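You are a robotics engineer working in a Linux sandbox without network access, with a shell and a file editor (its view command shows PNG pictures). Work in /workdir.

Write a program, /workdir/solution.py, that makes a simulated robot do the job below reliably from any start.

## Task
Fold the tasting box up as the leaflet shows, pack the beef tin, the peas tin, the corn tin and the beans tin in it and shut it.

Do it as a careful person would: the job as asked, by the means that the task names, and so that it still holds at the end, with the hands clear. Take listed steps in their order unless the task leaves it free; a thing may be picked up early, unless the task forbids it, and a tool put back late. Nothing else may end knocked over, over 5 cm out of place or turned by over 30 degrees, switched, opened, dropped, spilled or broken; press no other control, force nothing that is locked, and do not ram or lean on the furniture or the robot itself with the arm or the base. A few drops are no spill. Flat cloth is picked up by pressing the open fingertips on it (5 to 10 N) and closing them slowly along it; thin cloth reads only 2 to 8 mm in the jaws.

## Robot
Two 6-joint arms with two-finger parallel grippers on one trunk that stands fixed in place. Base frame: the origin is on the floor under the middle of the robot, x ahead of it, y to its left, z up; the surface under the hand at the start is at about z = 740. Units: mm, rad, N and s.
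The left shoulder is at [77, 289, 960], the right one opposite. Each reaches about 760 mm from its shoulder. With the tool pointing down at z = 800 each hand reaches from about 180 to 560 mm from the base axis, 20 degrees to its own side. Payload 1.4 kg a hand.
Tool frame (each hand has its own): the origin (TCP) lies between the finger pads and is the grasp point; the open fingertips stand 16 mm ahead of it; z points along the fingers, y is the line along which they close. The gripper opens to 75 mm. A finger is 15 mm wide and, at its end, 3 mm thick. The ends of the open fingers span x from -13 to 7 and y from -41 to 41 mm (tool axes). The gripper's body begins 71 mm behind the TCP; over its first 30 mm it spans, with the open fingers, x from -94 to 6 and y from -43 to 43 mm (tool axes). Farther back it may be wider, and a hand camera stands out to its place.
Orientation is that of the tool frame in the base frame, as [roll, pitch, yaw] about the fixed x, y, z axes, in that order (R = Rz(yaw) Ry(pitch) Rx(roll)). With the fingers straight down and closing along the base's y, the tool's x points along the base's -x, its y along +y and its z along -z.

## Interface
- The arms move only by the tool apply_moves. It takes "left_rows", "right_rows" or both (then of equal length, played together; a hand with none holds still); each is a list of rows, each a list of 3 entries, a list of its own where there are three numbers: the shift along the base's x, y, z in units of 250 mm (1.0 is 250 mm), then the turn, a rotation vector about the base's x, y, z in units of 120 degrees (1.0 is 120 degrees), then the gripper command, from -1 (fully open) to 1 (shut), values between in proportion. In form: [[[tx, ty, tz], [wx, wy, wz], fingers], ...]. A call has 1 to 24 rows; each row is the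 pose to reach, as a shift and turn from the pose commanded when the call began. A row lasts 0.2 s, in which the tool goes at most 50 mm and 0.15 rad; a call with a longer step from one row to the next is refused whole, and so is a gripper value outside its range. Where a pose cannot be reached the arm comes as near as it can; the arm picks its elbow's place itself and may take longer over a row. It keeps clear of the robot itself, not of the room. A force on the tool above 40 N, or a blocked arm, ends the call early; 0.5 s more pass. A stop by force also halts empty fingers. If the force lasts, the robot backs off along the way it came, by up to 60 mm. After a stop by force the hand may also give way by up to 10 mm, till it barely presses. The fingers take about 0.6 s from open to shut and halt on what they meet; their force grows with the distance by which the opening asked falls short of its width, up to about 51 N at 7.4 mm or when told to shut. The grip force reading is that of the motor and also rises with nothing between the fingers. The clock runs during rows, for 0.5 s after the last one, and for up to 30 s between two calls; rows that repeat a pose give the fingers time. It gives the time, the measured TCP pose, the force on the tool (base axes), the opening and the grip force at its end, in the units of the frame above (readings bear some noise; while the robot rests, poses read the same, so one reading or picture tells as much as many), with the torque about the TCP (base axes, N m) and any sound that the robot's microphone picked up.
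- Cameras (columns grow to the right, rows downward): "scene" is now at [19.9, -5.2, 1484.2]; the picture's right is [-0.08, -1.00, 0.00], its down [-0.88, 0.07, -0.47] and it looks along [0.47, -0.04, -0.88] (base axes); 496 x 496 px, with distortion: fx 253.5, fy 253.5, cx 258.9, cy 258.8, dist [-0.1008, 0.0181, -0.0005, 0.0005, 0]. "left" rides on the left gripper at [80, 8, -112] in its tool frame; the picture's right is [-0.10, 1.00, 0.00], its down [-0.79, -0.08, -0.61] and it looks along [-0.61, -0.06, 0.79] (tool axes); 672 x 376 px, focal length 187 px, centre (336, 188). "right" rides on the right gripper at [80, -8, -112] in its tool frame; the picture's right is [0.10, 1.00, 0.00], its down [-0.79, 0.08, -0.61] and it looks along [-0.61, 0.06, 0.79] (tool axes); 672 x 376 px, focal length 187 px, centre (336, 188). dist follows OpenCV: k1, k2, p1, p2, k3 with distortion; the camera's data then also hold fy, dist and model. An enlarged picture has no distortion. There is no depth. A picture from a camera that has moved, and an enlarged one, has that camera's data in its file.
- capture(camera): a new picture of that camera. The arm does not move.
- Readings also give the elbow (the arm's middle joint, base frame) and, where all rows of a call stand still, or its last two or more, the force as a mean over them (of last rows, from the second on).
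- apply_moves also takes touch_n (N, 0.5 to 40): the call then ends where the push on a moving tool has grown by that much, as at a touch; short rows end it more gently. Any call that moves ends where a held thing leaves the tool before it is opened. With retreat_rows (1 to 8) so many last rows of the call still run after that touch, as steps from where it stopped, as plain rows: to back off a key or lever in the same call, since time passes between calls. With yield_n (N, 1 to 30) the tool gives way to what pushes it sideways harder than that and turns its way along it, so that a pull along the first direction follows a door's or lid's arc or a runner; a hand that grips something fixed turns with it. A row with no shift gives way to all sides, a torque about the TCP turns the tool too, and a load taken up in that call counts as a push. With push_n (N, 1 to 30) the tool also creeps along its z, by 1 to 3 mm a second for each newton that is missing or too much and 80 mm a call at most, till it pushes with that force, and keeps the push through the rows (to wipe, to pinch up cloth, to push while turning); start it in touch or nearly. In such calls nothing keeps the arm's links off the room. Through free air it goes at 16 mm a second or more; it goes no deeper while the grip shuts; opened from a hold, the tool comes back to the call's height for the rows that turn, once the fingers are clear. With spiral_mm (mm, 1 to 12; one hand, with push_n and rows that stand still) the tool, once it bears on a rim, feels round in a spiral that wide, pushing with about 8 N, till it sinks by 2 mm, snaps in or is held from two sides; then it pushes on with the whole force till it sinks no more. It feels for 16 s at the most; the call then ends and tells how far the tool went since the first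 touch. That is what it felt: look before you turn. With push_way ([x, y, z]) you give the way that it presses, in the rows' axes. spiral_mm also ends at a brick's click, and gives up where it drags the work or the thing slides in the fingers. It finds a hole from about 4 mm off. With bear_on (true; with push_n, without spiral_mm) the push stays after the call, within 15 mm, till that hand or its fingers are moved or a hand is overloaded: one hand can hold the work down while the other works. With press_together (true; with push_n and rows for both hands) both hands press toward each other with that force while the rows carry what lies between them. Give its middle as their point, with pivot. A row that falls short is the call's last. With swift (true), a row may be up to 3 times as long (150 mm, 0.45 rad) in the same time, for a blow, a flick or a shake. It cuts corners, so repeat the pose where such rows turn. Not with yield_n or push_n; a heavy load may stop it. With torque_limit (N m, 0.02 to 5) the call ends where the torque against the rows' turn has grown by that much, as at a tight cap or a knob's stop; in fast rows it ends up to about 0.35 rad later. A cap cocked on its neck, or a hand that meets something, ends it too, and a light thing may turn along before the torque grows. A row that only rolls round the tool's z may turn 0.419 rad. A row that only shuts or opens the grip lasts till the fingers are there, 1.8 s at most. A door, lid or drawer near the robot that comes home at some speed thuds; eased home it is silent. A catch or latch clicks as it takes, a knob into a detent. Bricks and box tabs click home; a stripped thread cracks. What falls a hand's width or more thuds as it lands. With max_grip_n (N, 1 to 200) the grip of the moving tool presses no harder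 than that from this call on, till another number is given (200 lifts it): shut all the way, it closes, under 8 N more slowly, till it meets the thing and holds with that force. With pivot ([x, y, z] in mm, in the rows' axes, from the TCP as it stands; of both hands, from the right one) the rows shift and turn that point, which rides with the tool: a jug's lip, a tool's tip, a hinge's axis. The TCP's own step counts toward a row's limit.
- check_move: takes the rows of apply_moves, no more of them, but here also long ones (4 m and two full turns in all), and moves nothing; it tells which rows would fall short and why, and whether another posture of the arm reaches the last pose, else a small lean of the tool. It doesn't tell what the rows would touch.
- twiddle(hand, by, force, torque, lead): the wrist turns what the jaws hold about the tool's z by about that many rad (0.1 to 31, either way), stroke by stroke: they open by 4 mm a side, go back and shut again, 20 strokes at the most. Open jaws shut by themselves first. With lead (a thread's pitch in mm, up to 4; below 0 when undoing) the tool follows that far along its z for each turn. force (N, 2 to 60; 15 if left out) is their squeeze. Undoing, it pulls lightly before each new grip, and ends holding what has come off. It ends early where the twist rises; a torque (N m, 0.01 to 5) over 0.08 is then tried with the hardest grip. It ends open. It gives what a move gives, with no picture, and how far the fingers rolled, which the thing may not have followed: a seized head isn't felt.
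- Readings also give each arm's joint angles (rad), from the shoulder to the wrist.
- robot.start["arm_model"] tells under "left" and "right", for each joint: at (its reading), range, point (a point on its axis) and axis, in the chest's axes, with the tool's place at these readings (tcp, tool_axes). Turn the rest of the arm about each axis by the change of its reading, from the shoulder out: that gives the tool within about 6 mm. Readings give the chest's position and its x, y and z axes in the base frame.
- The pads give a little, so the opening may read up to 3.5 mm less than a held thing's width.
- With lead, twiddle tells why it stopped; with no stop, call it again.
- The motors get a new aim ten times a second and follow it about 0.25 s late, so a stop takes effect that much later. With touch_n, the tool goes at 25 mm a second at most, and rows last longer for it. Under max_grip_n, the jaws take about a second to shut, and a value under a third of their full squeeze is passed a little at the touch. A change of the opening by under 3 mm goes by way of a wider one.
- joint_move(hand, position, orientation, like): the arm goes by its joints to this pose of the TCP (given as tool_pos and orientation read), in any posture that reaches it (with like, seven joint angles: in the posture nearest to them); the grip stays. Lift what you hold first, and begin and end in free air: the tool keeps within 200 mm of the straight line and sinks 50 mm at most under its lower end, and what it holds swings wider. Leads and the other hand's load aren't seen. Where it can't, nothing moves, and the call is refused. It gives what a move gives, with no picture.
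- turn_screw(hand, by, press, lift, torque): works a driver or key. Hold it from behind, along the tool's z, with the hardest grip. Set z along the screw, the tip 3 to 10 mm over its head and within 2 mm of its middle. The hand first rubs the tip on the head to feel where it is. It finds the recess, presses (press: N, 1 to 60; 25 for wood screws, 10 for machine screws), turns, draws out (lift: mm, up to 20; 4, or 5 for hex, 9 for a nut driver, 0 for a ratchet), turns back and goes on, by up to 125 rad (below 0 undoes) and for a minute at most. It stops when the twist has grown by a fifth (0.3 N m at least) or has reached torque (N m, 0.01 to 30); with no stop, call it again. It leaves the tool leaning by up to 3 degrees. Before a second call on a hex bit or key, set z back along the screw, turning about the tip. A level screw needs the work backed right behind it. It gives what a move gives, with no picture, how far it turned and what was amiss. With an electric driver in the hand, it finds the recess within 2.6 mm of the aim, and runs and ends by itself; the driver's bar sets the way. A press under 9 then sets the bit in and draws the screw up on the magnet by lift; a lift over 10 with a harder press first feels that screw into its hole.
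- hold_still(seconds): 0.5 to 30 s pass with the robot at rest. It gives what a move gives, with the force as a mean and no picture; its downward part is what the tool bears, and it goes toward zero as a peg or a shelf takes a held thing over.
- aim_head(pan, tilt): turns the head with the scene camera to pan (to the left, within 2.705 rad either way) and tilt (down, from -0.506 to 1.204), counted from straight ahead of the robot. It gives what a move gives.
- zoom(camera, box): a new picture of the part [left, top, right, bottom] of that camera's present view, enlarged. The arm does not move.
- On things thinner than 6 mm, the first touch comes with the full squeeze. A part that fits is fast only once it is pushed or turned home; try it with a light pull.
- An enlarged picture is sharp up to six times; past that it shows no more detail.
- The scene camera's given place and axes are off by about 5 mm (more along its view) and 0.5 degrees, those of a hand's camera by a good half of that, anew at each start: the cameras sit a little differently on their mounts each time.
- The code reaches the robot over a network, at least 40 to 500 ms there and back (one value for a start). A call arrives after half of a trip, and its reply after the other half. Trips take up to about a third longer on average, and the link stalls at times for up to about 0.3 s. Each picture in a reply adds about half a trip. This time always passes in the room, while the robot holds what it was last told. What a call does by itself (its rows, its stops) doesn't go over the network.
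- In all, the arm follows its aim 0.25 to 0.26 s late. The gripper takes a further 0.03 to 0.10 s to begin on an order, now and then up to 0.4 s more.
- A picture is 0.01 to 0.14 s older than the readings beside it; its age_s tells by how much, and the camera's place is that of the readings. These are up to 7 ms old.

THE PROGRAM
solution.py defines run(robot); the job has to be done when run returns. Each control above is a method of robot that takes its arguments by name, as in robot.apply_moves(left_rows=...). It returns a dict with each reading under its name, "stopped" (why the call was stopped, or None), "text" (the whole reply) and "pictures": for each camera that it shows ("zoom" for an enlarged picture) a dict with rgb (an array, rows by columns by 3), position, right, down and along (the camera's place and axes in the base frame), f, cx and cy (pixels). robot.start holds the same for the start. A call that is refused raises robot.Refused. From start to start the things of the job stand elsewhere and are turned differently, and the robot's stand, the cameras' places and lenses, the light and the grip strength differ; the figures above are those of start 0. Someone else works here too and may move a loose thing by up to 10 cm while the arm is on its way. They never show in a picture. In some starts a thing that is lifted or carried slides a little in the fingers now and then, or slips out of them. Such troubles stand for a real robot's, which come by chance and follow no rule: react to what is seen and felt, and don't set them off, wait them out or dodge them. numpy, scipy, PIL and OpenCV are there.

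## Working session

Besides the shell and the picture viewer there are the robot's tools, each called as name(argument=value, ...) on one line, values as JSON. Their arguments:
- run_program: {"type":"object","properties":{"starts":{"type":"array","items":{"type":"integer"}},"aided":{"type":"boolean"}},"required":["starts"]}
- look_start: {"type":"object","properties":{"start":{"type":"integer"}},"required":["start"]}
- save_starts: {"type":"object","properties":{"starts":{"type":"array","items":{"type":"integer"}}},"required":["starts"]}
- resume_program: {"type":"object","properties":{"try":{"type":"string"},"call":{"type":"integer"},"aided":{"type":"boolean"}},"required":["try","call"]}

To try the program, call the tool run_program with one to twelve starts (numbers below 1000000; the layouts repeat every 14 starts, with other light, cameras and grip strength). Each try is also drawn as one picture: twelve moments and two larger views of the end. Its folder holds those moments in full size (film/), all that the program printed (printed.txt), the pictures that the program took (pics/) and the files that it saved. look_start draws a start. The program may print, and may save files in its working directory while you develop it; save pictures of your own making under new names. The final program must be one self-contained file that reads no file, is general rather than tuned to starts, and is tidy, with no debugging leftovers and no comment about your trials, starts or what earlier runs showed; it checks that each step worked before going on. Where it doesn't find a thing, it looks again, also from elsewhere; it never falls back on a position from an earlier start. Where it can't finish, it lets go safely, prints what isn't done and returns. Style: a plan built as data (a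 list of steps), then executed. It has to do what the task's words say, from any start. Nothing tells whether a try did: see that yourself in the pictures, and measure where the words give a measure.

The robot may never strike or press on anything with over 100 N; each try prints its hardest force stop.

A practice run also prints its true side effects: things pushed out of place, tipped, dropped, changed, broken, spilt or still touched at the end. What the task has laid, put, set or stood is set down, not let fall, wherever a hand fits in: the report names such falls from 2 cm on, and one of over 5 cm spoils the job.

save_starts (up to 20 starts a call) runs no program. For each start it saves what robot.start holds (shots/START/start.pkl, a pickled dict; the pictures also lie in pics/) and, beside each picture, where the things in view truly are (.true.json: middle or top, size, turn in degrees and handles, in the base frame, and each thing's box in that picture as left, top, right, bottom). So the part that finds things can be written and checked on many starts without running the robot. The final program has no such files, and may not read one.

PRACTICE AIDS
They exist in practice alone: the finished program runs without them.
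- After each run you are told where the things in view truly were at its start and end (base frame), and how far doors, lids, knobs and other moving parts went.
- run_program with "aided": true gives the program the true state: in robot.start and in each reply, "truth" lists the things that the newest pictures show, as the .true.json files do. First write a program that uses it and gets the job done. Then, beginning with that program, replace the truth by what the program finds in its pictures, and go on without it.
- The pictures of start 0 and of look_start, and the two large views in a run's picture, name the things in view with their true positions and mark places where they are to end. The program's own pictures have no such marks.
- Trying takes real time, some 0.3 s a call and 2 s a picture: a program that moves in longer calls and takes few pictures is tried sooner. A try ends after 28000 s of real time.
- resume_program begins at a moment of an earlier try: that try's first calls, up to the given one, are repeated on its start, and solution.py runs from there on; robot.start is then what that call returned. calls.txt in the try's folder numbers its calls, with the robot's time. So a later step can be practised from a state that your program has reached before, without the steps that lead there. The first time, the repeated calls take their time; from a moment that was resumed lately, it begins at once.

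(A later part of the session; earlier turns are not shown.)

```bash
cd /workdir; cat src/e_skills.py
```

```text
# ---------------------------------------------------------------- getting ready

SHOULDER = {hand: np.array([77.0, -SIGN[hand] * 289]) for hand in HANDS}


def take_bearings(job):
    """Look at the flat blank from many poses of each hand, to learn where the hands truly are."""
    hands, eyes = job.hands, job.eyes
    box, views = job.see_box(), []
    stand = Box(400, box.pose[1] / 2, 0)
    for hand in HANDS:
        for index, (point, lean, tilt, side) in enumerate(SURVEY):
            way = stand.way(hand, point, pointing(lean, tilt), compass(side), STROKE)
            hands.go(hand, way if index else [way.raised(50), way], rest=2, slack=50)
            views.append((hand, eyes.capture(hand)))
        hands.park()
    head_view = job.box_pictures(box)[0]
    if misfit(head_view, box) > 2:
        raise Hitch("the blank has been moved")
    job.box, used = eyes.calibrate(box, head_view, views)
    for hand in HANDS:
        hands.rebase(hand)
        hands.anchor(hand)
    job.notes["views used"] = used


def slide(hands, hand, start, goal, force=6):
    """Press the fingertips on something at `start` and draw it over the table to `goal`."""
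    hands.settle(hand, start.raised(14), step=20)
    hands.press(hand, force)
    here = hands.aim[hand]
    wanted = here.point + (goal.point - start.point)
    aim = goal._replace(point=wanted)
    for _ in range(5):
        hands.go(hand, aim, step=10, rest=1, slack=90, push_n=force, push_way=DOWN)
        miss = (wanted - hands.actual(hand).point) * (1, 1, 0)
        if norm(miss) < 4:
            break
        aim = aim.moved(miss)
    slackened = aim.moved(hands.lag(hand) * (0.8, 0.8, 0))
    hands.go(hand, [slackened, slackened.raised(60)], slack=90)
    hands.rebase(hand)


def distance_to_path(points, a, b):
    """How far each of the points lies from each segment from `a` to one of `b`."""
    run = b - a
    share = np.clip((points - a) @ run.T / ((run ** 2).sum(axis=1) + 1e-6), 0, 1)
    return np.linalg.norm(points[:, None] - a - share[..., None] * run, axis=2)


def outline_points(box):
    corners = np.concatenate([slab[0, :, :2] for slab in box.slabs().values()])
    hull = cv2.convexHull(np.float32(corners))[:, 0]
    return np.concatenate([np.linspace(a, b, 12) for a, b in zip(hull, np.roll(hull, -1, axis=0))])


def side_of(job, name):
    return "left" if job.tins[name].centre[1] > job.box.pose[1] else "right"


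def awkwardness(job, name, places):
    """For each place of a tin, how far it is from being out of the way and easy to grasp."""
    hand = side_of(job, name)
    reach = np.linalg.norm(places - SHOULDER[hand], axis=1)
    others = np.array([tin.centre[:2] for other, tin in job.tins.items() if other != name])

    def nearest(points):
        return np.linalg.norm(places[:, None] - points, axis=2).min(axis=1)

    wants = [reach - 235, 440 - reach, -SIGN[hand] * places[:, 1] - 215, 440 - np.abs(places[:, 1]),
             places[:, 0] - job.edge - 30, nearest(others) - 90, nearest(outline_points(job.box)) - 45]
    return -np.min(wants, axis=0)


def tin_errands(job):
    """For each tin that lies awkwardly: the cost of sliding it, its name and a better place."""
    errands = []
    places = np.mgrid[250:520:10, -420:430:10].reshape(2, -1).T.astype(float)
    for name, tin in job.tins.items():
        start = tin.centre[:2]
        if not in_tray(job, name) and awkwardness(job, name, start[None])[0] > 0:
            others = np.array([other.centre[:2] for other in job.tins.values() if other is not tin])
            cost = np.linalg.norm(places - start, axis=1) + 20 * np.maximum(awkwardness(job, name, places) + 22, 0)
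            for points, room in ((others, 80), (outline_points(job.box), 45)):
                room = min(room, np.linalg.norm(points - start, axis=1).min())
                cost += 20 * np.maximum(room - distance_to_path(points, start, places).min(axis=0), 0)
            errands.append((cost.min(), name, places[cost.argmin()]))
    return sorted(errands)


def fingertip_over(hand, place, swing):
    """The shut fingertip on top of a tin, slanted as the distance from the shoulder asks."""
    outward = np.r_[place - SHOULDER[hand], 0]
    slant = np.interp(norm(outward), (130, 240, 400, 600), (-25, 0, 0, 35))
    return Way(np.r_[place, TABLE + TIN[2]],
               tool_axes(unit(outward) * sin(slant) - UP * cos(slant), yawed(SIGN[hand] * swing) @ -outward))


def move_tin_aside(job):
    """Slide the most easily moved of the awkwardly lying tins to a better place."""
    hands = job.hands
    _, name, place = tin_errands(job)[0]
    hand = side_of(job, name)
    for swing in (0, 45, 90, -45):
        start, goal = fingertip_over(hand, job.tins[name].centre[:2], swing), fingertip_over(hand, place, swing)
        if hands.in_reach(hand, [start.raised(70), start, goal]):
            break
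    hands.approach(hand, start.raised(40), clearance=90)
    seen = job.tin_in(job.eyes.capture(hand), name)
    if seen is not None:
        job.tins[name] = seen
        if norm(seen.centre[:2] - start.point[:2]) > 25:
            raise Hitch(f"the {name} has been moved")
        start = fingertip_over(hand, seen.centre[:2], swing)
    slide(hands, hand, start, goal, force=4)
    job.tins[name] = job.tins[name]._replace(centre=np.r_[place, TABLE + TIN[2] / 2])


def slide_box(job, x):
    """Slide the box, by its floor, to lie straight before the robot at x."""
    box = job.box
    goal = Box(x, 0, box.pose[2] - np.clip(box.pose[2], -40, 40), box.angles)
    hand = "left" if box.pose[1] > 0 else "right"
    spine = compass(245 - SIGN[hand] * box.pose[2] / 2)
    start, end = (frame.way(hand, (20, -5, CARD), -sin(12) * spine - cos(12) * UP, spine, 60) for frame in (box, goal))
    job.hands.approach(hand, start.raised(70))
    slide(job.hands, hand, start, end)
    job.box = goal


# ---------------------------------------------------------------- folding

def hold_down(job, hand, point, along=pointing(22), spine=NEAR, force=20):
    """Pin the box to the table with shut fingertips, and see where it lies now."""
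    before = job.box
    way = before.way(hand, (*point, CARD + 12), along, spine)
    job.hands.approach(hand, way.raised(45))
    job.hands.go(hand, way, step=15, rest=1)
    job.hands.press(hand, force, bear_on=True)
    if norm(job.see_box().pose - before.pose) > 12:
        raise Hitch("the box has been moved")
    return job.box


def fold_flap(job, hand, crease, hinge, length, v, tilt, overfold):
    """Work a pad under the edge of a flap that lies on the table, raise the flap and press it
    over to `overfold`, from where it springs back to upright."""
    hands, edge, radius = job.hands, hinge + length, 0.72 * length

    def pad(u, w, gap=38):
        return job.box.way(hand, (u, v, w), pointing(21, tilt), NEAR, gap, finger=(1, 0, 0))

    def pad_now():
        u, _, w = job.box.local(hand, hands.fingertip(hand, pad(0, 0)))
        return u, np.degrees(np.arctan2(w - CARD / 2, u - hinge)) % 360

    def caught_edge():
        hands.go(hand, [pad(edge + 9, 8), pad(edge + 9, -2)], step=8)
        hands.go(hand, pad(edge - 64, -2), step=6, slack=90, push_n=4, push_way=DOWN)
        for w in np.linspace(0.2, 0.72, 5) * length:
            hands.go(hand, pad(edge - 64, w + 1), step=3, slack=90)
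            if hands.lag(hand) @ job.box.vector(hand, (1, 0, 0)) < 18:
                return False
        return True

    hands.approach(hand, pad(edge + 12, 14))
    if job.box[crease] > 40:
        hands.go(hand, pad(hinge + radius * cos(35) + 5, radius * sin(35)), step=10)
    else:
        for _ in range(5):
            if caught_edge():
                break
            hands.go(hand, pad(edge + 10, 40))
            hands.anchor(hand)
            job.see_box({crease: 8})
        else:
            raise Hitch(f"the {crease} keeps slipping off the finger")
    for angle, gap in ((90, 38), (120, 28), (138, 20)):
        u, w = hinge + radius * cos(angle) - 20 * sin(angle), CARD / 2 + radius * sin(angle) + 4 * cos(angle)
        hands.go(hand, pad(u, w, gap), step=8, slack=90)
    for _ in range(20):
        u_now, angle = pad_now()
        if angle > overfold - 0.7:
            break
        u += np.clip(0.5 * (hinge + radius * cos(angle + 5) - u_now), -3, 3)
        w -= min(2.5, 0.5 + 1.2 * radius * np.radians(overfold - angle))
        hands.go(hand, pad(u, w, 20), step=4, slack=90)
    job.notes[crease] = angle
    hands.go(hand, [pad(hinge + (radius + 3) * cos(a), (radius + 3) * sin(a), 20) for a in (140, 115, 90, 70)]
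             + [pad(hinge + 25, 80, 20)])


def overfold_for(job, crease, first, rest):
    """How far to press a flap: `first`, or after a try that left it short of `rest`, so much farther."""
    if crease in job.notes and job.box[crease] > 60:
        return job.notes[crease] + rest - job.box[crease]
    return first


def fold_side(job, hand):
    overfold = overfold_for(job, hand + " side", 149, 85)
    hold_down(job, OTHER[hand], (30, -15))
    fold_flap(job, hand, hand + " side", 86.5, 47, 0, 0, overfold)


def fold_wing(job, hand):
    overfold = overfold_for(job, hand + " wing", 173, 94)
    hold_down(job, OTHER[hand], (28, 190), pointing(22, 12))
    fold_flap(job, hand, hand + " wing", 82, 38, 190, 12, overfold)


def round_corner(end, angle, radius=42):
    """A point on an ear that is folded in by `angle`, at the front (end -1) or back (1) corner."""
    return 87 - radius * sin(angle), end * (70.7 + radius * cos(angle)), 22


def fold_front_ear(job, hand):
    hands, box = job.hands, hold_down(job, OTHER[hand], (25, -15))

    def tip(angle, lean, radius=42):
        along = pointing(lean, np.interp(angle, (10, 70), (0, 22)))
        return box.way(hand, round_corner(-1, angle, radius), along, compass(305))

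    hands.approach(hand, tip(-50, 30, 46).backed(80))
    hands.go(hand, tip(-50, 30, 46), step=25)
    hands.go(hand, [tip(*stage) for stage in ((-20, 30), (10, 30), (40, 26), (65, 22), (90, 18), (115, 12), (132, 8))],
             step=15, rest=1)
    hands.go(hand, [tip(angle, 15) for angle in (105, 75, 45)] + [tip(45, 15).moved(box.vector(hand, (35, 0, 80)))])


def fold_back_ear(job, hand):
    """Sweep the ear in with the inner finger, then squeeze it against the side between the jaws."""
    hands, box = job.hands, hold_down(job, OTHER[hand], (25, -15))

    def inner(angle, lean, gap, radius=42):
        return box.way(hand, round_corner(1, angle, radius), pointing(lean), compass(175), gap, finger=(-1, 0, 0))

    def astride(v, gap):
        return box.way(hand, (88.5, v, 20), pointing(), NEAR, gap, finger=(1, 0, 0))

    hands.approach(hand, inner(-55, 28, 20, 44).backed(80))
    hands.go(hand, inner(-55, 28, 20, 44), step=25)
    hands.go(hand, [inner(*stage) for stage in ((-20, 28, 20), (10, 26, 30), (40, 18, 50), (65, 8, 65),
                                                (90, 0, 60), (115, 0, 50))] + [astride(42, 30)], step=15)
    hands.go(hand, [astride(38, 18), astride(36, 7)], step=15, rest=3)
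    hands.grip(hand, 50)
    hands.go(hand, hands.aim[hand].raised(70))


def raise_front(job):
    """Work a pad under the long front flap and swing it up against the ears."""
    hands, hand = job.hands, "right"
    hold_down(job, "left", (35, -15))

    def pad(v, w, lean=0, gap=STROKE):
        return job.box.way(hand, (15, v, w), pointing(lean, 18), OUTWARD, gap, finger=(0, -1, 0))

    def swung(angle, radius, lean, gap):
        return pad(-74 - radius * cos(angle), CARD / 2 + radius * sin(angle), lean, gap)

    def push_in(depth):
        hands.go(hand, [pad(-180, 8), pad(-180, -2)], step=8)
        hands.go(hand, pad(-171.5 + depth, -2), step=6, slack=90, push_n=4, push_way=DOWN)

    def caught_edge():
        push_in(44)
        for w in range(8, 51, 6):
            hands.go(hand, pad(-127.5 + 1.5 * (97.5 - np.sqrt(97.5 ** 2 - w * w)), w), step=3, slack=90)
            if hands.lag(hand) @ job.box.axes[:, 1] > -12:
                return False
        return True

    hands.approach(hand, pad(-181, 14))
    for _ in range(5):
        caught = caught_edge()
        hands.go(hand, [pad(-161, 50), pad(-176, 45)])
        hands.anchor(hand)
        job.see_box({"front wall": 0, "wall top": 12})
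        if caught:
            break
    push_in(20)
    for stage in ((12, 77, 0, 75), (25, 77, 0, 75), (40, 77, 5, 65), (55, 77, 10, 55), (70, 77, 15, 45),
                  (85, 76, 20, 35), (100, 74, 25, 30), (112, 72, 25, 30)):
        hands.go(hand, swung(*stage), step=8, slack=60)
    hands.go(hand, [swung(angle, radius, 25, gap) for angle, radius, gap in (
        (90, 76, 30), (65, 76, 40), (45, 80, 50), (40, 115, 60), (55, 150, 60))])


def roll_front(job):
    """Roll the front flap over the ears, with the outer finger backing the wall, and squeeze it shut."""
    hands, hand = job.hands, "right"
    box = hold_down(job, "left", (35, -15))

    def inner(v, w, tilt=15, gap=0):
        return box.way(hand, (20, v, w), pointing(25, tilt), OUTWARD, gap, finger=(0, 1, 0))

    def swung(angle, radius=76):
        return inner(-74 - radius * cos(angle), CARD / 2 + radius * sin(angle))

    hands.approach(hand, inner(-155, 120))
    hands.go(hand, [swung(38, 90), swung(45)])
    for angle in (70, 90, 105):
        hands.go(hand, [swung(angle - 10), swung(angle)], step=10)
    for angle, tilt, outside in ((60, 15, 80), (80, 15, 80), (100, 15, 80), (115, 8, 76), (130, 8, 76), (145, 8, 76)):
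        v = -69 + 34 * sin(angle)
        hands.go(hand, inner(v, 48 + 34 * cos(angle), tilt, v + outside), step=8, rest=1)
    hands.go(hand, inner(-51, 16, -2, 28), step=5, rest=1)
    hands.go(hand, inner(-70, 16, -2), rest=4)
    hands.grip(hand, 30)
    hands.go(hand, hands.aim[hand].moved(box.vector(hand, (25, 0, 60))))
    hands.anchor(hand)
    hands.heard.clear()
    hands.go(hand, box.way(hand, (40, -69, 75), pointing(15), NEAR), rest=2)
    hands.settle(hand, box.way(hand, (40, -69, 60), pointing(15), NEAR))
    for force in (8, 14, 20):
        hands.press(hand, force)
    job.notes["clicks"] = " ".join(hands.heard).count("click")


def hold_tray(job):
    return hold_down(job, "left", (38, -22), pointing(25, 9), OUTWARD, 16)


def raise_back(job):
    """Take the lid lightly by a wing and swing it up against the back ears."""
    hands, hand = job.hands, "right"
    box = hold_tray(job)

    def on_wing(wall, tilt, gap=0, along=92):
        return box.way(hand, (81, *on_lid(wall, 0, along, 17)), pointing(0, tilt), NEAR, gap)

    wall = box["back wall"]
    start = on_wing(wall, 20 + wall / 2, 30, 94)
    hands.approach(hand, start.backed(70))
    sag = hands.settle(hand, start, step=20)
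    hands.go(hand, start.opened(0).moved(sag), rest=5, max_grip_n=12)
    for angle, tilt in ((25, 35), (50, 48), (70, 56), (82, 60), (92, 62)):
        if angle > wall + 10:
            hands.go(hand, [on_wing(angle - 10, tilt - 3).moved(sag), on_wing(angle, tilt).moved(sag)], step=15, rest=1)
    hands.go(hand, [on_wing(75, 55).moved(sag), on_wing(55, 45).moved(sag)], step=15)
    hands.grip(hand, 30, max_grip_n=200)
    hands.go(hand, hands.aim[hand].backed(70))


def fold_tuck(job):
    """Draw the lid up by a finger behind its end, pinch the tuck flap and twist it over."""
    hands, hand = job.hands, "right"
    box = hold_tray(job)
    slope = box["back wall"] + 0.75 * box["lid"]

    def hook(wall, along, tilt, gap, off=0):
        return box.way(hand, (30, *on_lid(wall, 0, along, off)), pointing(20, tilt), OUTWARD, gap, finger=(0, 1, 0))

    def pinch(wall, tilt, gap=0):
        v, w = on_lid(wall, 0, 134)
        return box.way(hand, (30, v - 12 * sin(tilt), w + 12 * cos(tilt)), pointing(20, tilt), OUTWARD, gap)

    start = hook(slope, 182, 22, STROKE, -22)
    hands.approach(hand, start.backed(70), clearance=190)
    hands.go(hand, start, rest=1)
    hands.go(hand, [hook(slope, 170, 22, STROKE, -10), hook(55, 162, 20, 70), hook(70, 155, 14, 55),
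                    hook(84, 148, 6, 36)], step=15, rest=1)
    sag = hands.settle(hand, pinch(84, 2, 24))
    hands.go(hand, pinch(84, 2).moved(sag), rest=4)
    for wall, tilt in ((75, 20), (62, 38), (50, 50), (42, 57), (38, 66), (34, 73)):
        hands.go(hand, pinch(wall, tilt).moved(sag), step=12, rest=1)
    hands.grip(hand, 70)
    clear = hands.aim[hand].backed(40)
    hands.go(hand, [clear, clear.moved(box.vector(hand, (0, 20, 50)))])
```

```bash
cd /workdir; cat src/f_pack.py src/g_plan.py src/z_dev.py mk.py
```

```text
# ---------------------------------------------------------------- packing

SLOT_U, BACK_ROW, FRONT_ROW = 37.5, 37.0, -23.0
GRIP_DEPTH = 11.0


def in_tray(job, name):
    u, v, _ = job.box.local("right", job.tins[name].centre)
    return abs(u) < 85 and abs(v) < 72


def extent(job, name, hand="right"):
    """Least and greatest (u, v) of a tin."""
    tin = job.tins[name]
    corners = np.array([job.box.local(hand, corner) for corner in tin.centre + (TIN_CORNERS * TIN) @ tin.axes.T])
    return corners.min(axis=0)[:2], corners.max(axis=0)[:2]


def packed(job, name):
    """Whether the tin lies in a quarter of the tray, clear of where the wings and the tuck flap go."""
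    low, high = extent(job, name)
    return (in_tray(job, name) and low[0] > -76 and high[0] < 76 and low[1] > -57 and np.all(high - low < (73, 61))
            and (low[0] > -2 or high[0] < 2) and (low[1] > 2 or high[1] < 10))


def free_slot(job, hand, name):
    """(u, v) for the next tin on that hand's side, keeping clear of those already in."""
    others = [extent(job, other, hand) for other in job.tins if other != name and in_tray(job, other)]
    behind = [low[1] for low, high in others if low[0] + high[0] > 0 and low[1] + high[1] > 10]
    v = np.clip(min(behind) - 34, FRONT_ROW - 6, FRONT_ROW + 1) if behind else BACK_ROW
    beside = [high[0] for low, high in others if low[0] + high[0] < 0 and abs(low[1] + high[1] - 2 * v) < 90]
    return np.clip(max(beside, default=-10) + 40, SLOT_U, SLOT_U + 3), v


def grasp_of(job, hand, tin, gap):
    """Fingers down on either side of the tin, in the easier of the two ways round."""
    arm = job.hands.arms[hand]
    ways = [Way(tin.centre + UP * (TIN[2] / 2 - GRIP_DEPTH), tool_axes(DOWN, sign * tin.axes[:, 0]), gap)
            for sign in (1, -1)]
    return min(ways, key=lambda way: 10 * arm.posture(way)[1] + abs(arm.posture(way)[0][5]))


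def tin_in_hand(job, hand, name):
    """How the tin sits between the fingers: its middle and its axes in the tool frame."""
    picture, tool = job.eyes.capture(hand), job.hands.actual(hand)

    def seat(values):
        return Tin(np.array([values[0], 0, values[1] + TIN[2] / 2 - GRIP_DEPTH]),
                   spin((0, 1, 0), np.radians(values[2])) @ np.diag([1, -1, -1]))

    def in_room(values):
        return Tin(tool.point + tool.axes @ seat(values).centre, tool.axes @ seat(values).axes)

    tin, quality = fit_tin(picture, name, in_room, np.zeros(3), np.diag([1, 0.7, 1.5]))
    if quality < 0.4 or not 45 < tool.gap < 58:
        raise Hitch(f"the {name} is not seen between the fingers")
    return Tin(tool.axes.T @ (tin.centre - tool.point), tool.axes.T @ tin.axes)


def put_down(hands, hand, way, gap):
    """Lower what the hand holds till it bears, and let go unless it bears well above `way`."""
    hands.go(hand, way.raised(9), step=10, rest=1, carrying=True)
    hands.press(hand, 4, carrying=True)
    if hands.actual(hand).point[2] > way.point[2] + 7:
        raise Hitch("the tin has come down on something")
    hands.grip(hand, gap)
    hands.go(hand, hands.aim[hand].raised(70), step=20)


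def pack_tin(job, name):
    hands, box = job.hands, job.box
    hand = "left" if box.local("right", job.tins[name].centre)[0] < 0 else "right"
    gap = 62 if in_tray(job, name) else STROKE
    grasp = grasp_of(job, hand, job.tins[name], gap)
    hands.approach(hand, grasp.raised(55), clearance=110)
    seen = job.tin_in(job.eyes.capture(hand), name)
    if seen is None or norm(seen.centre - job.tins[name].centre) > 25:
        raise Hitch(f"the {name} is not where it was")
    grasp = grasp_of(job, hand, seen, gap)
    sag = hands.settle(hand, grasp.raised(22), step=15)
    hands.go(hand, grasp.moved(sag), step=8, rest=1)
    hands.grip(hand, 0)
    u, v = free_slot(job, hand, name)
    try:
        carried = grasp.opened(0)
        over = box.way(hand, (u, min(v, 28), 72), pointing(), OUTWARD)
        hands.go(hand, [carried.raised(25), carried.raised(63), over], step=25, rest=1, carrying=True)
        seat = tin_in_hand(job, hand, name)

        def holding(v, w):
            level = box.way(hand, (u, v, w + TIN[2] / 2), pointing(), OUTWARD)
            axes = level.axes @ np.diag([1, -1, -1]) @ seat.axes.T
            return Way(level.point - axes @ seat.centre, axes)

        placing = hands.settle(hand, holding(min(v, 28), 56), step=10, carrying=True)
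        hands.go(hand, holding(min(v, 28), 30).moved(placing), step=10, carrying=True)
        placing = hands.settle(hand, holding(v, 28), sag=placing, step=10, carrying=True)
        put_down(hands, hand, holding(v, CARD).moved(placing * (1, 1, 0)), 57)
        job.tins[name] = Tin(box.origin + box.vector(hand, (u, v, CARD + TIN[2] / 2)), box.axes)
    except Hitch:
        if hands.aim[hand].gap == 0 and hands.reading(hand).gap > 40:
            here = hands.aim[hand]
            hands.go(hand, [here.raised(max(0, TABLE + 80 - here.point[2])), carried.raised(70), carried.raised(25)])
            put_down(hands, hand, carried.raised(15), gap)
        raise


# ---------------------------------------------------------------- shutting

def shut_lid(job):
    """Draw the lid over by a fingertip on the tuck flap, push the flap in behind the front wall
    while the other hand keeps the box from sliding, and press the lid home."""
    hands, hand, helper = job.hands, "right", "left"
    wall, lid, tuck = job.box["back wall"], job.box["lid"], job.box["tuck"]

    def on_tuck(slope, fold, gap=40, radius=20, off=3, u=10, tilt=20):
        upright = min(90, max(wall, slope - lid))
        v, w = on_lid(upright, slope - upright, 136)
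        way = slope + fold
        point = u, v + radius * cos(way) + off * sin(way), w + radius * sin(way) - off * cos(way)
        return job.box.way(hand, point, pointing(22, tilt), OUTWARD, gap, finger=(0, -1, 0))

    def backstop(u, v, w):
        return job.box.way(helper, (u, v, w), pointing(20, 5), OUTWARD)

    def on_top(tilt, v, w):
        return job.box.way(hand, (10, v, w), pointing(22, tilt), OUTWARD, 40, finger=(0, 1, 0))

    start = wall + lid
    behind = on_tuck(start, tuck, 0, 8, 34, tilt=22)
    hands.approach(hand, behind.backed(60), clearance=230)
    sag = hands.settle(hand, behind) * (0, 0, 1)
    hands.go(hand, on_tuck(start + 4, tuck, 0, 14, 12, tilt=21).moved(sag), step=10, rest=1)
    for slope in (50, 65, 80, 95, 110, 125, 140, 152):
        if slope > start + 8:
            hands.go(hand, on_tuck(slope, tuck + 10, np.clip(slope - 65, 0, 40)).moved(sag), step=10, rest=1)
        if slope in (110, 152) and slope > start + 8:
            job.see_box({"back wall": 90, "lid": slope - 85})
    if job.box["lid"] < 45:
        raise Hitch("the lid has slipped off the finger")

    hands.go(helper, [backstop(150, 92, 110).opened(0), backstop(40, 92, 40), backstop(0, 92, 14)], rest=1)
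    hands.settle(helper, backstop(0, 86, 10), step=5)
    hands.press(helper, 15, bear_on=True)
    job.see_box()

    extra = np.zeros(3)
    for slope, fold, tries in ((156, 72, 1), (157, 88, 2), (158, 107, 4), (164, 107, 3), (168, 101, 2)):
        way = on_tuck(slope, fold, radius=24, u=6)
        for _ in range(tries):
            hands.go(hand, way.moved(extra), step=5, rest=1, slack=60)
            _, v, w = job.box.axes.T @ (way.point - hands.fingertip(hand, way))
            if max(abs(v), abs(w)) < 1.5:
                break
            push = np.clip(1.6 * v, -8, 8)
            extra = extra + job.box.axes @ (0, push, np.clip(0.8 * w, -8, 8) + 0.35 * push)
    hands.go(hand, hands.aim[hand].moved(0.7 * hands.lag(hand)), step=5, rest=1)

    here = hands.aim[helper]
    hands.go(helper, [here.moved(job.box.vector(helper, step)) for step in ((0, 12, 20), (60, 25, 90))])
    hands.park([helper])
    job.see_box({"lid": 82})
    for stage in ((10, -28, 63), (0, -28, 63), (-10, -27, 62), (-20, -24, 60), (-22, -22, 54)):
        hands.go(hand, on_top(*stage), step=4, rest=1)
    for w in (50, 47, 44, 41, 38):
        hands.go(hand, on_top(-22, -22, w), step=4, rest=1)
        if hands.fingertip(hand, on_top(-22, -22, w))[2] < TABLE + 49:
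            break
    hands.go(hand, hands.aim[hand].raised(25), step=4)


# ---------------------------------------------------------------- the plan

# act(job, *arguments) does the step and done(job) tells whether it holds. `shape` names the
# creases that it moves, with the angles at which they should come to rest; `place` gives
# the x at which the box has to lie for it; `tins` are the tins to look at afterwards.
Step = namedtuple("Step", "name act arguments done shape place tins tries", defaults=({}, None, (), 4))


def blank_place(job):
    """The whole blank on the table, and its front within easy reach."""
    return max(398, job.edge + 203)


def tray_place(job):
    """Near enough to reach behind the lid."""
    return max(335, job.edge + 60)


def within(**limits):
    return lambda job: all(low <= job.box[name.replace("_", " ")] <= high for name, (low, high) in limits.items())


def fold_step(name, act, hand, crease, rest, low, high, place, also=()):
    crease = f"{hand} {crease}"
    return Step(name.format(hand), act, (hand,), within(**{crease: (low, high)}),
                {crease: rest, **{f"{hand} {other}": angle for other, angle in also}}, place)


TRAY = {"front wall": 90, "wall top": 90, "inner wall": 90,
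        **{f"{hand} {part}": 90 for hand in HANDS for part in ("side", "front ear")}}
SHUT = {"back wall": 89, "lid": 91, "tuck": 88}

PLAN = [
    Step("take the bearings of the hands", take_bearings, (), lambda job: job.notes.get("views used", 0) >= 8),
    *[fold_step("fold up the {} side", fold_side, hand, "side", 85, 80, 115, blank_place,
                (("front ear", -15), ("back ear", -15))) for hand in HANDS[::-1]],
    *[step for hand in HANDS[::-1] for step in (
        fold_step("fold in the {} front ear", fold_front_ear, hand, "front ear", 67, 55, 130, blank_place,
                  (("side", 80),)),
        fold_step("fold in the {} back ear", fold_back_ear, hand, "back ear", 92, 84, 130, blank_place,
                  (("side", 78),)))],
    Step("raise the front wall", raise_front, (), within(front_wall=(30, 100)),
         {"front wall": 45, "wall top": 15, "inner wall": 0}, blank_place),
    Step("roll the inner wall down into its slots", roll_front, (),
         within(front_wall=(82, 100), wall_top=(70, 110)), TRAY, blank_place),
    *[fold_step("fold the lid's {} wing", fold_wing, hand, "wing", 94, 87, 120, tray_place) for hand in HANDS[::-1]],
    Step("raise the back wall", raise_back, (), within(back_wall=(22, 100)), {"back wall": 33, "lid": 0}, tray_place),
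    Step("fold the tuck flap", fold_tuck, (), within(tuck=(59, 110)),
         {"back wall": 28, "lid": 0, "tuck": 67}, tray_place),
    *[Step("pack the " + name, pack_tin, (name,), lambda job, name=name: packed(job, name), {}, tray_place, (name,), 6)
      for name in TIN_COLOURS],
    Step("shut the lid", shut_lid, (), lambda job: job.box["back wall"] + job.box["lid"] > 175, SHUT, tray_place),
]


def withdraw(job):
    """Ease off whatever the fingers touch or pinch, and park both hands."""
    hands = job.hands
    for _ in range(3):
        try:
            for hand in HANDS[::-1]:
                if hands.aim[hand].gap < 1 < hands.reading(hand).gap:
                    hands.grip(hand, 30, max_grip_n=200)
                here = hands.aim[hand]
                if here.point[2] < TABLE + 100:
                    hands.go(hand, here.backed(25).raised(TABLE + 80 - here.point[2]), slack=90)
            return hands.park()
        except Hitch as hitch:
            print("while withdrawing:", hitch)


def make_ready(job, step):
    """See that the tins are out of the way and in reach, and that the box lies where the step needs it."""
    for _ in range(14):
        astray = np.abs(job.box.pose - (step.place(job), 0, 0)) > (16, 22, 6)
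        if astray.any() or step.tins or not job.tins:
            for name in TIN_COLOURS:
                if name not in job.tins or not in_tray(job, name):
                    job.see_tin(name)
        if tin_errands(job):
            move_tin_aside(job)
            job.hands.park()
            for name in TIN_COLOURS:
                job.see_tin(name)
        elif astray.any():
            slide_box(job, step.place(job))
            job.hands.park()
            job.see_box()
        else:
            return


def perform(job, step):
    for _ in range(step.tries):
        if job.tins and step.done(job):
            return True
        try:
            if step.place:
                make_ready(job, step)
            step.act(job, *step.arguments)
        except Hitch as hitch:
            print(f"{step.name}: {hitch}")
        withdraw(job)
        try:
            job.see_box(step.shape)
            for name in step.tins:
                job.see_tin(name)
        except Hitch as hitch:
            print(f"{step.name}: {hitch}")
        if step.done(job):
            return True
    return False


def run(robot):
    job = Job(robot)
    for index, step in enumerate(PLAN):
        if not perform(job, step):
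            print("Not done:", "; ".join(later.name for later in PLAN[index:]))
            return
    print("The box is folded, packed and shut.")

# ================================================================ DEV ONLY
import pickle, sys, time, traceback
from PIL import Image
LOG=open("log.txt","w"); T0=time.time(); DEV=dict(n=0,truth={},shots=[],last={},rec=[],job=None)
def log(*a): print(*a,file=LOG,flush=True)
I=lambda a:str(np.round(a).astype(int).tolist()).replace(" ","")
F1=lambda a:"["+",".join("%.1f"%x for x in a)+"]"
AB=lambda n:"LID" if n=="lid" else "TK" if n=="tuck" else "".join(w[0] for w in n.split()).upper()
def tname(n): return n.replace("tasting box ","").replace("lid wing","wing").replace("lid flap","tuck")
def tangles(): return {n:t["now"] for n,t in DEV["truth"].items() if "now" in t and n in PANELS}
def tpose():
    b=DEV["truth"].get("tasting box"); return None if b is None else np.array([*b["centre"][:2],(b["yaw"]+270)%360-180])
def caller():
    f=sys._getframe(2)
    while f.f_code.co_name in("call","_call","move","go","settle","approach","press","grip","lift","anchor","capture","zoom","<lambda>","in_reach","placed","<listcomp>","<genexpr>"): f=f.f_back
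    return "%s:%d"%(f.f_code.co_name[:10],f.f_lineno)
_call=Hands.call
def call(s,control,**kw):
    short=""
    if control=="apply_moves" and CHECK:
        DEV["n"]+=1; c=s.robot.check_move(**{k:v for k,v in kw.items() if k.endswith("_rows")})
        if "every row is in reach" not in c["text"]: short=" SHORT "+c["text"][:170].replace("\n"," ")
    DEV["n"]+=1
    try: r=_call(s,control,**kw)
    except Hitch as e: log("[%d] %s REFUSED %s"%(DEV["n"],caller(),str(e)[:150])); raise
    for t in r.get("truth") or []: DEV["truth"][tname(t["name"])]=t
    if control=="apply_moves": DEV["pending"]=("[%d] %s"%(DEV["n"],caller()),[k[:-5] for k in kw if k.endswith("_rows")],short,r)
    if control in("capture","zoom"): DEV["shots"].append((control,kw,list(r["pictures"].values())[0]))
    return r
Hands.call=call
_lag=Hands.lag; _rebase=Hands.rebase
def flush(s):
    if not DEV.get("pending"): return
    o,hs,short,r=DEV.pop("pending"); job=DEV["job"]; box=getattr(job,"box",None) or Box(400,0,0)
    for h in hs: o+=" %s p%s e%s F%s o%.0f"%(h[0],I(box.local("right",s.actual(h).point)),I(box.axes.T@_lag(s,h)),I(box.axes.T@np.array(r[h+"_force"])),r[h+"_opening"])
    a=tangles(); o+=" |"+"".join(" %s=%.0f"%(AB(n),v) for n,v in a.items() if abs(v-DEV["last"].get(n,0))>1.5)
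    DEV["last"].update({n:v for n,v in a.items() if abs(v-DEV["last"].get(n,0))>1.5})
    p=tpose()
    if p is not None and np.abs(p-DEV["last"].get("pose",0)).max()>1.5: DEV["last"]["pose"]=p; o+=" box%s"%I(p)
    log(o+(" STOP "+r["stopped"][:110] if r["stopped"] else "")+(" HEARD "+r["heard"] if r.get("heard") else "")+short)
def lag(s,h): flush(s); return _lag(s,h)
def rebase(s,h,gap=None): flush(s); return _rebase(s,h,gap)
Hands.lag=lag; Hands.rebase=rebase
def pack_picture(p,shot):
    return dict(jpg=cv2.imencode(".png",shot["rgb"])[1],shot={k:v for k,v in shot.items() if k!="rgb"},position=p.position,axes=p.axes,clear=np.packbits(p.clear>0),white=p.white_used,camera=p.camera)
_placed=Eyes.placed
def placed(s,camera,shot):
    p=_placed(s,camera,shot); p.shot=shot; p.white_used=s.whites[camera]; p.camera=camera; DEV["pic"]=p; return p
Eyes.placed=placed
def record(kind,pics,**kw):
    with open("rec.pkl","ab") as f: pickle.dump(dict(kind=kind,n=DEV["n"],pics=[pack_picture(p,p.shot) for p in pics],truth=dict(DEV["truth"]),**kw),f)
_bp=Job.box_pictures
def box_pictures(s,*b): DEV["bp"]=_bp(s,*b); return DEV["bp"]
Job.box_pictures=box_pictures
_see=Job.see_box
def see_box(s,shape=None):
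    DEV["job"]=s; before=s.box; t0=time.time(); fail=None
    try: _see(s,shape)
    except Hitch as e: fail=e
    b=s.box; a=tangles(); p=tpose(); record("box",DEV["bp"],before=(before.pose,before.angles),shape=shape,after=(b.pose,b.angles),fail=bool(fail))
    log("[%d] SEE%s %s%s mis%.1f"%(DEV["n"]," FAILED" if fail else "",F1(b.pose),"" if p is None else " d"+F1(b.pose-p),misfit(DEV["bp"][0],b)),
        " ".join("%s=%.0f"%(AB(n),v)+("/%.0f"%a[n] if n in a else "") for n,v in b.angles.items() if n in (shape or {}) or abs(v-a.get(n,v))>4),"%.0fs"%(time.time()-t0))
    if TRUE_ANGLES and a:
        s.box=fit_box(DEV["bp"],Box(*(p+DEV.get("gauge",0) if fail else b.pose),{**b.angles,**a}),[])[0]; DEV["gauge"]=s.box.pose-p; return s.box
    if fail: raise fail
    return b
Job.see_box=see_box
_tin_in=Job.tin_in
def tin_in(s,picture,name):
    t=_tin_in(s,picture,name); record("tin",[picture],name=name,found=None if t is None else tuple(t)); g=DEV["truth"].get(name)
    yaw=lambda t:np.degrees(np.arctan2(t.axes[1,0],t.axes[0,0]))
    log("[%d] TIN %s %s"%(DEV["n"],name[:-4],picture.camera),"none" if t is None else I([*t.centre[:2],yaw(t)])+(" d"+F1([*(t.centre-g["centre"]),(yaw(t)-g["yaw"]+90)%180-90]) if g else ""))
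    if t is None and TRUE_TINS and g: t=Tin(np.array(g["centre"])+np.r_[DEV.get("gauge",np.zeros(3))[:2],0],yawed(g["yaw"]))
    return t
Job.tin_in=tin_in
_tih=tin_in_hand
def tin_in_hand(job,hand,name):
    try: t=_tih(job,hand,name); log("   seat",F1(t.centre),"pitch %.1f"%np.degrees(np.arcsin(t.axes[2,0]))); return t
    finally: record("held",[DEV["pic"]],name=name,tool=tuple(job.hands.actual(hand)))
_cal=Eyes.calibrate
def calibrate(s,box,head_view,views):
    t0=time.time(); record("cal",[head_view]+[p for _,p in views],views=[(h,p.fixing,p.joints,tuple(p.read)) for h,p in views],box=box.pose,model=s.hands.robot.start["arm_model"],chest=s.hands.robot.start["chest position"])
    b,used=_cal(s,box,head_view,views); p=tpose()
    log("CAL used",used,"blank d",None if p is None else F1(b.pose-p),*["%s off%s mount%s"%(h[0],F1(np.degrees(a.offsets)),F1(a.mount[:3])) for h,a in s.hands.arms.items()],"%.0fs"%(time.time()-t0))
    if TIPS:
        for h in HANDS:
            s.hands.approach(h,Box(330,0,0).way(h,(150,0,150),pointing(),OUTWARD,75)); q=s.placed(h,s.hands.call("zoom",camera=h,box=[260,130,412,215])["pictures"]["zoom"]); record("tips",[q],hand=h,tool=tuple(s.hands.actual(h))); s.hands.park()
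    return b,used
Eyes.calibrate=calibrate
_perform=perform
def perform(job,step):
    DEV["job"]=job; log("=== %s (call %d, %.0f s real, %.0f s robot)"%(step.name,DEV["n"],time.time()-T0,job.hands.reply["time"]))
    with open("state.pkl","ab") as f: pickle.dump(dict(step=step.name,n=DEV["n"],arms={h:(a.offsets,a.mount) for h,a in job.hands.arms.items()},model=DEV["model"],whites=job.eyes.whites,head=(job.eyes.head_turn,job.eyes.head_shift),edge=job.edge,box=(job.box.pose,job.box.angles),tins={n:tuple(t) for n,t in job.tins.items()},notes=job.notes),f)
    ok=_perform(job,step)
    if STOP_AFTER and STOP_AFTER in step.name: log("stopped for practice"); return False
    return ok
_print=print
def print(*a,**k):
    if "file" not in k: log("!!",*a)
    _print(*a,**k)
_run=run
def run(robot):
    global PLAN
    try:
        if RESUME:
            st=RESUME; A=np.array; robot.start["arm_model"]=DEV["model"]=st["model"]; DEV["n"]=st["n"]; job=Job.__new__(Job); job.hands=h=Hands(robot); job.eyes=e=Eyes.__new__(Eyes)
            for k,a in h.arms.items(): a.offsets,a.mount=map(A,st["arms"][k]); h.rebase(k,min(75,h.reply[k+"_opening"])); h.anchor(k)
            e.hands=h; e.whites={k:np.float32(v) for k,v in st["whites"].items()}; e.head_turn,e.head_shift=map(A,st["head"]); e.overview=e.capture("scene")
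            job.edge=st["edge"]; job.box=Box(*st["box"][0],st["box"][1]); job.tins={n:Tin(*map(A,t)) for n,t in st["tins"].items()}; job.notes=st["notes"]
            for step in PLAN[[s.name for s in PLAN].index(st["step"]):]:
                if not perform(job,step): break
        else: DEV["model"]=robot.start["arm_model"]; _run(robot)
    except Exception: log(traceback.format_exc()); raise
    log("END call %d, %.0f s real"%(DEV["n"],time.time()-T0),{AB(n):round(v) for n,v in tangles().items()})
#!/usr/bin/env python3
# mk.py [final] [KEY=value ...] [resume=RUNDIR:step-substring]
import sys,glob,pickle,numpy as np,py_compile
src=''.join(open(f).read() for f in sorted(glob.glob('/workdir/src/[a-y]_*.py')))
if 'final' not in sys.argv:
    o=dict(CHECK='False',TRUE_ANGLES='False',TRUE_TINS='False',TIPS='False',STOP_AFTER='None',RESUME='None')
    for a in sys.argv[1:]:
        k,v=a.split('=',1)
        if k=='resume':
            d,name=v.split(':'); f=open(glob.glob(f'/workdir/runs/{d}*/state.pkl')[0],'rb')
            while name not in (st:=pickle.load(f))['step']: pass
            def plain(x):
                if isinstance(x,dict): return {k:plain(v) for k,v in x.items()}
                if isinstance(x,(list,tuple)): return [plain(v) for v in x]
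                return x.tolist() if hasattr(x,'tolist') else x
            o['RESUME']=repr(plain(st)); print('resume at call',st['n'],st['step'])
        else: o[k]=v
    src+='\n'+''.join(f'{k}={v}\n' for k,v in o.items())+open('/workdir/src/z_dev.py').read()
open('/workdir/solution.py','w').write(src); py_compile.compile('/workdir/solution.py',doraise=True)
```

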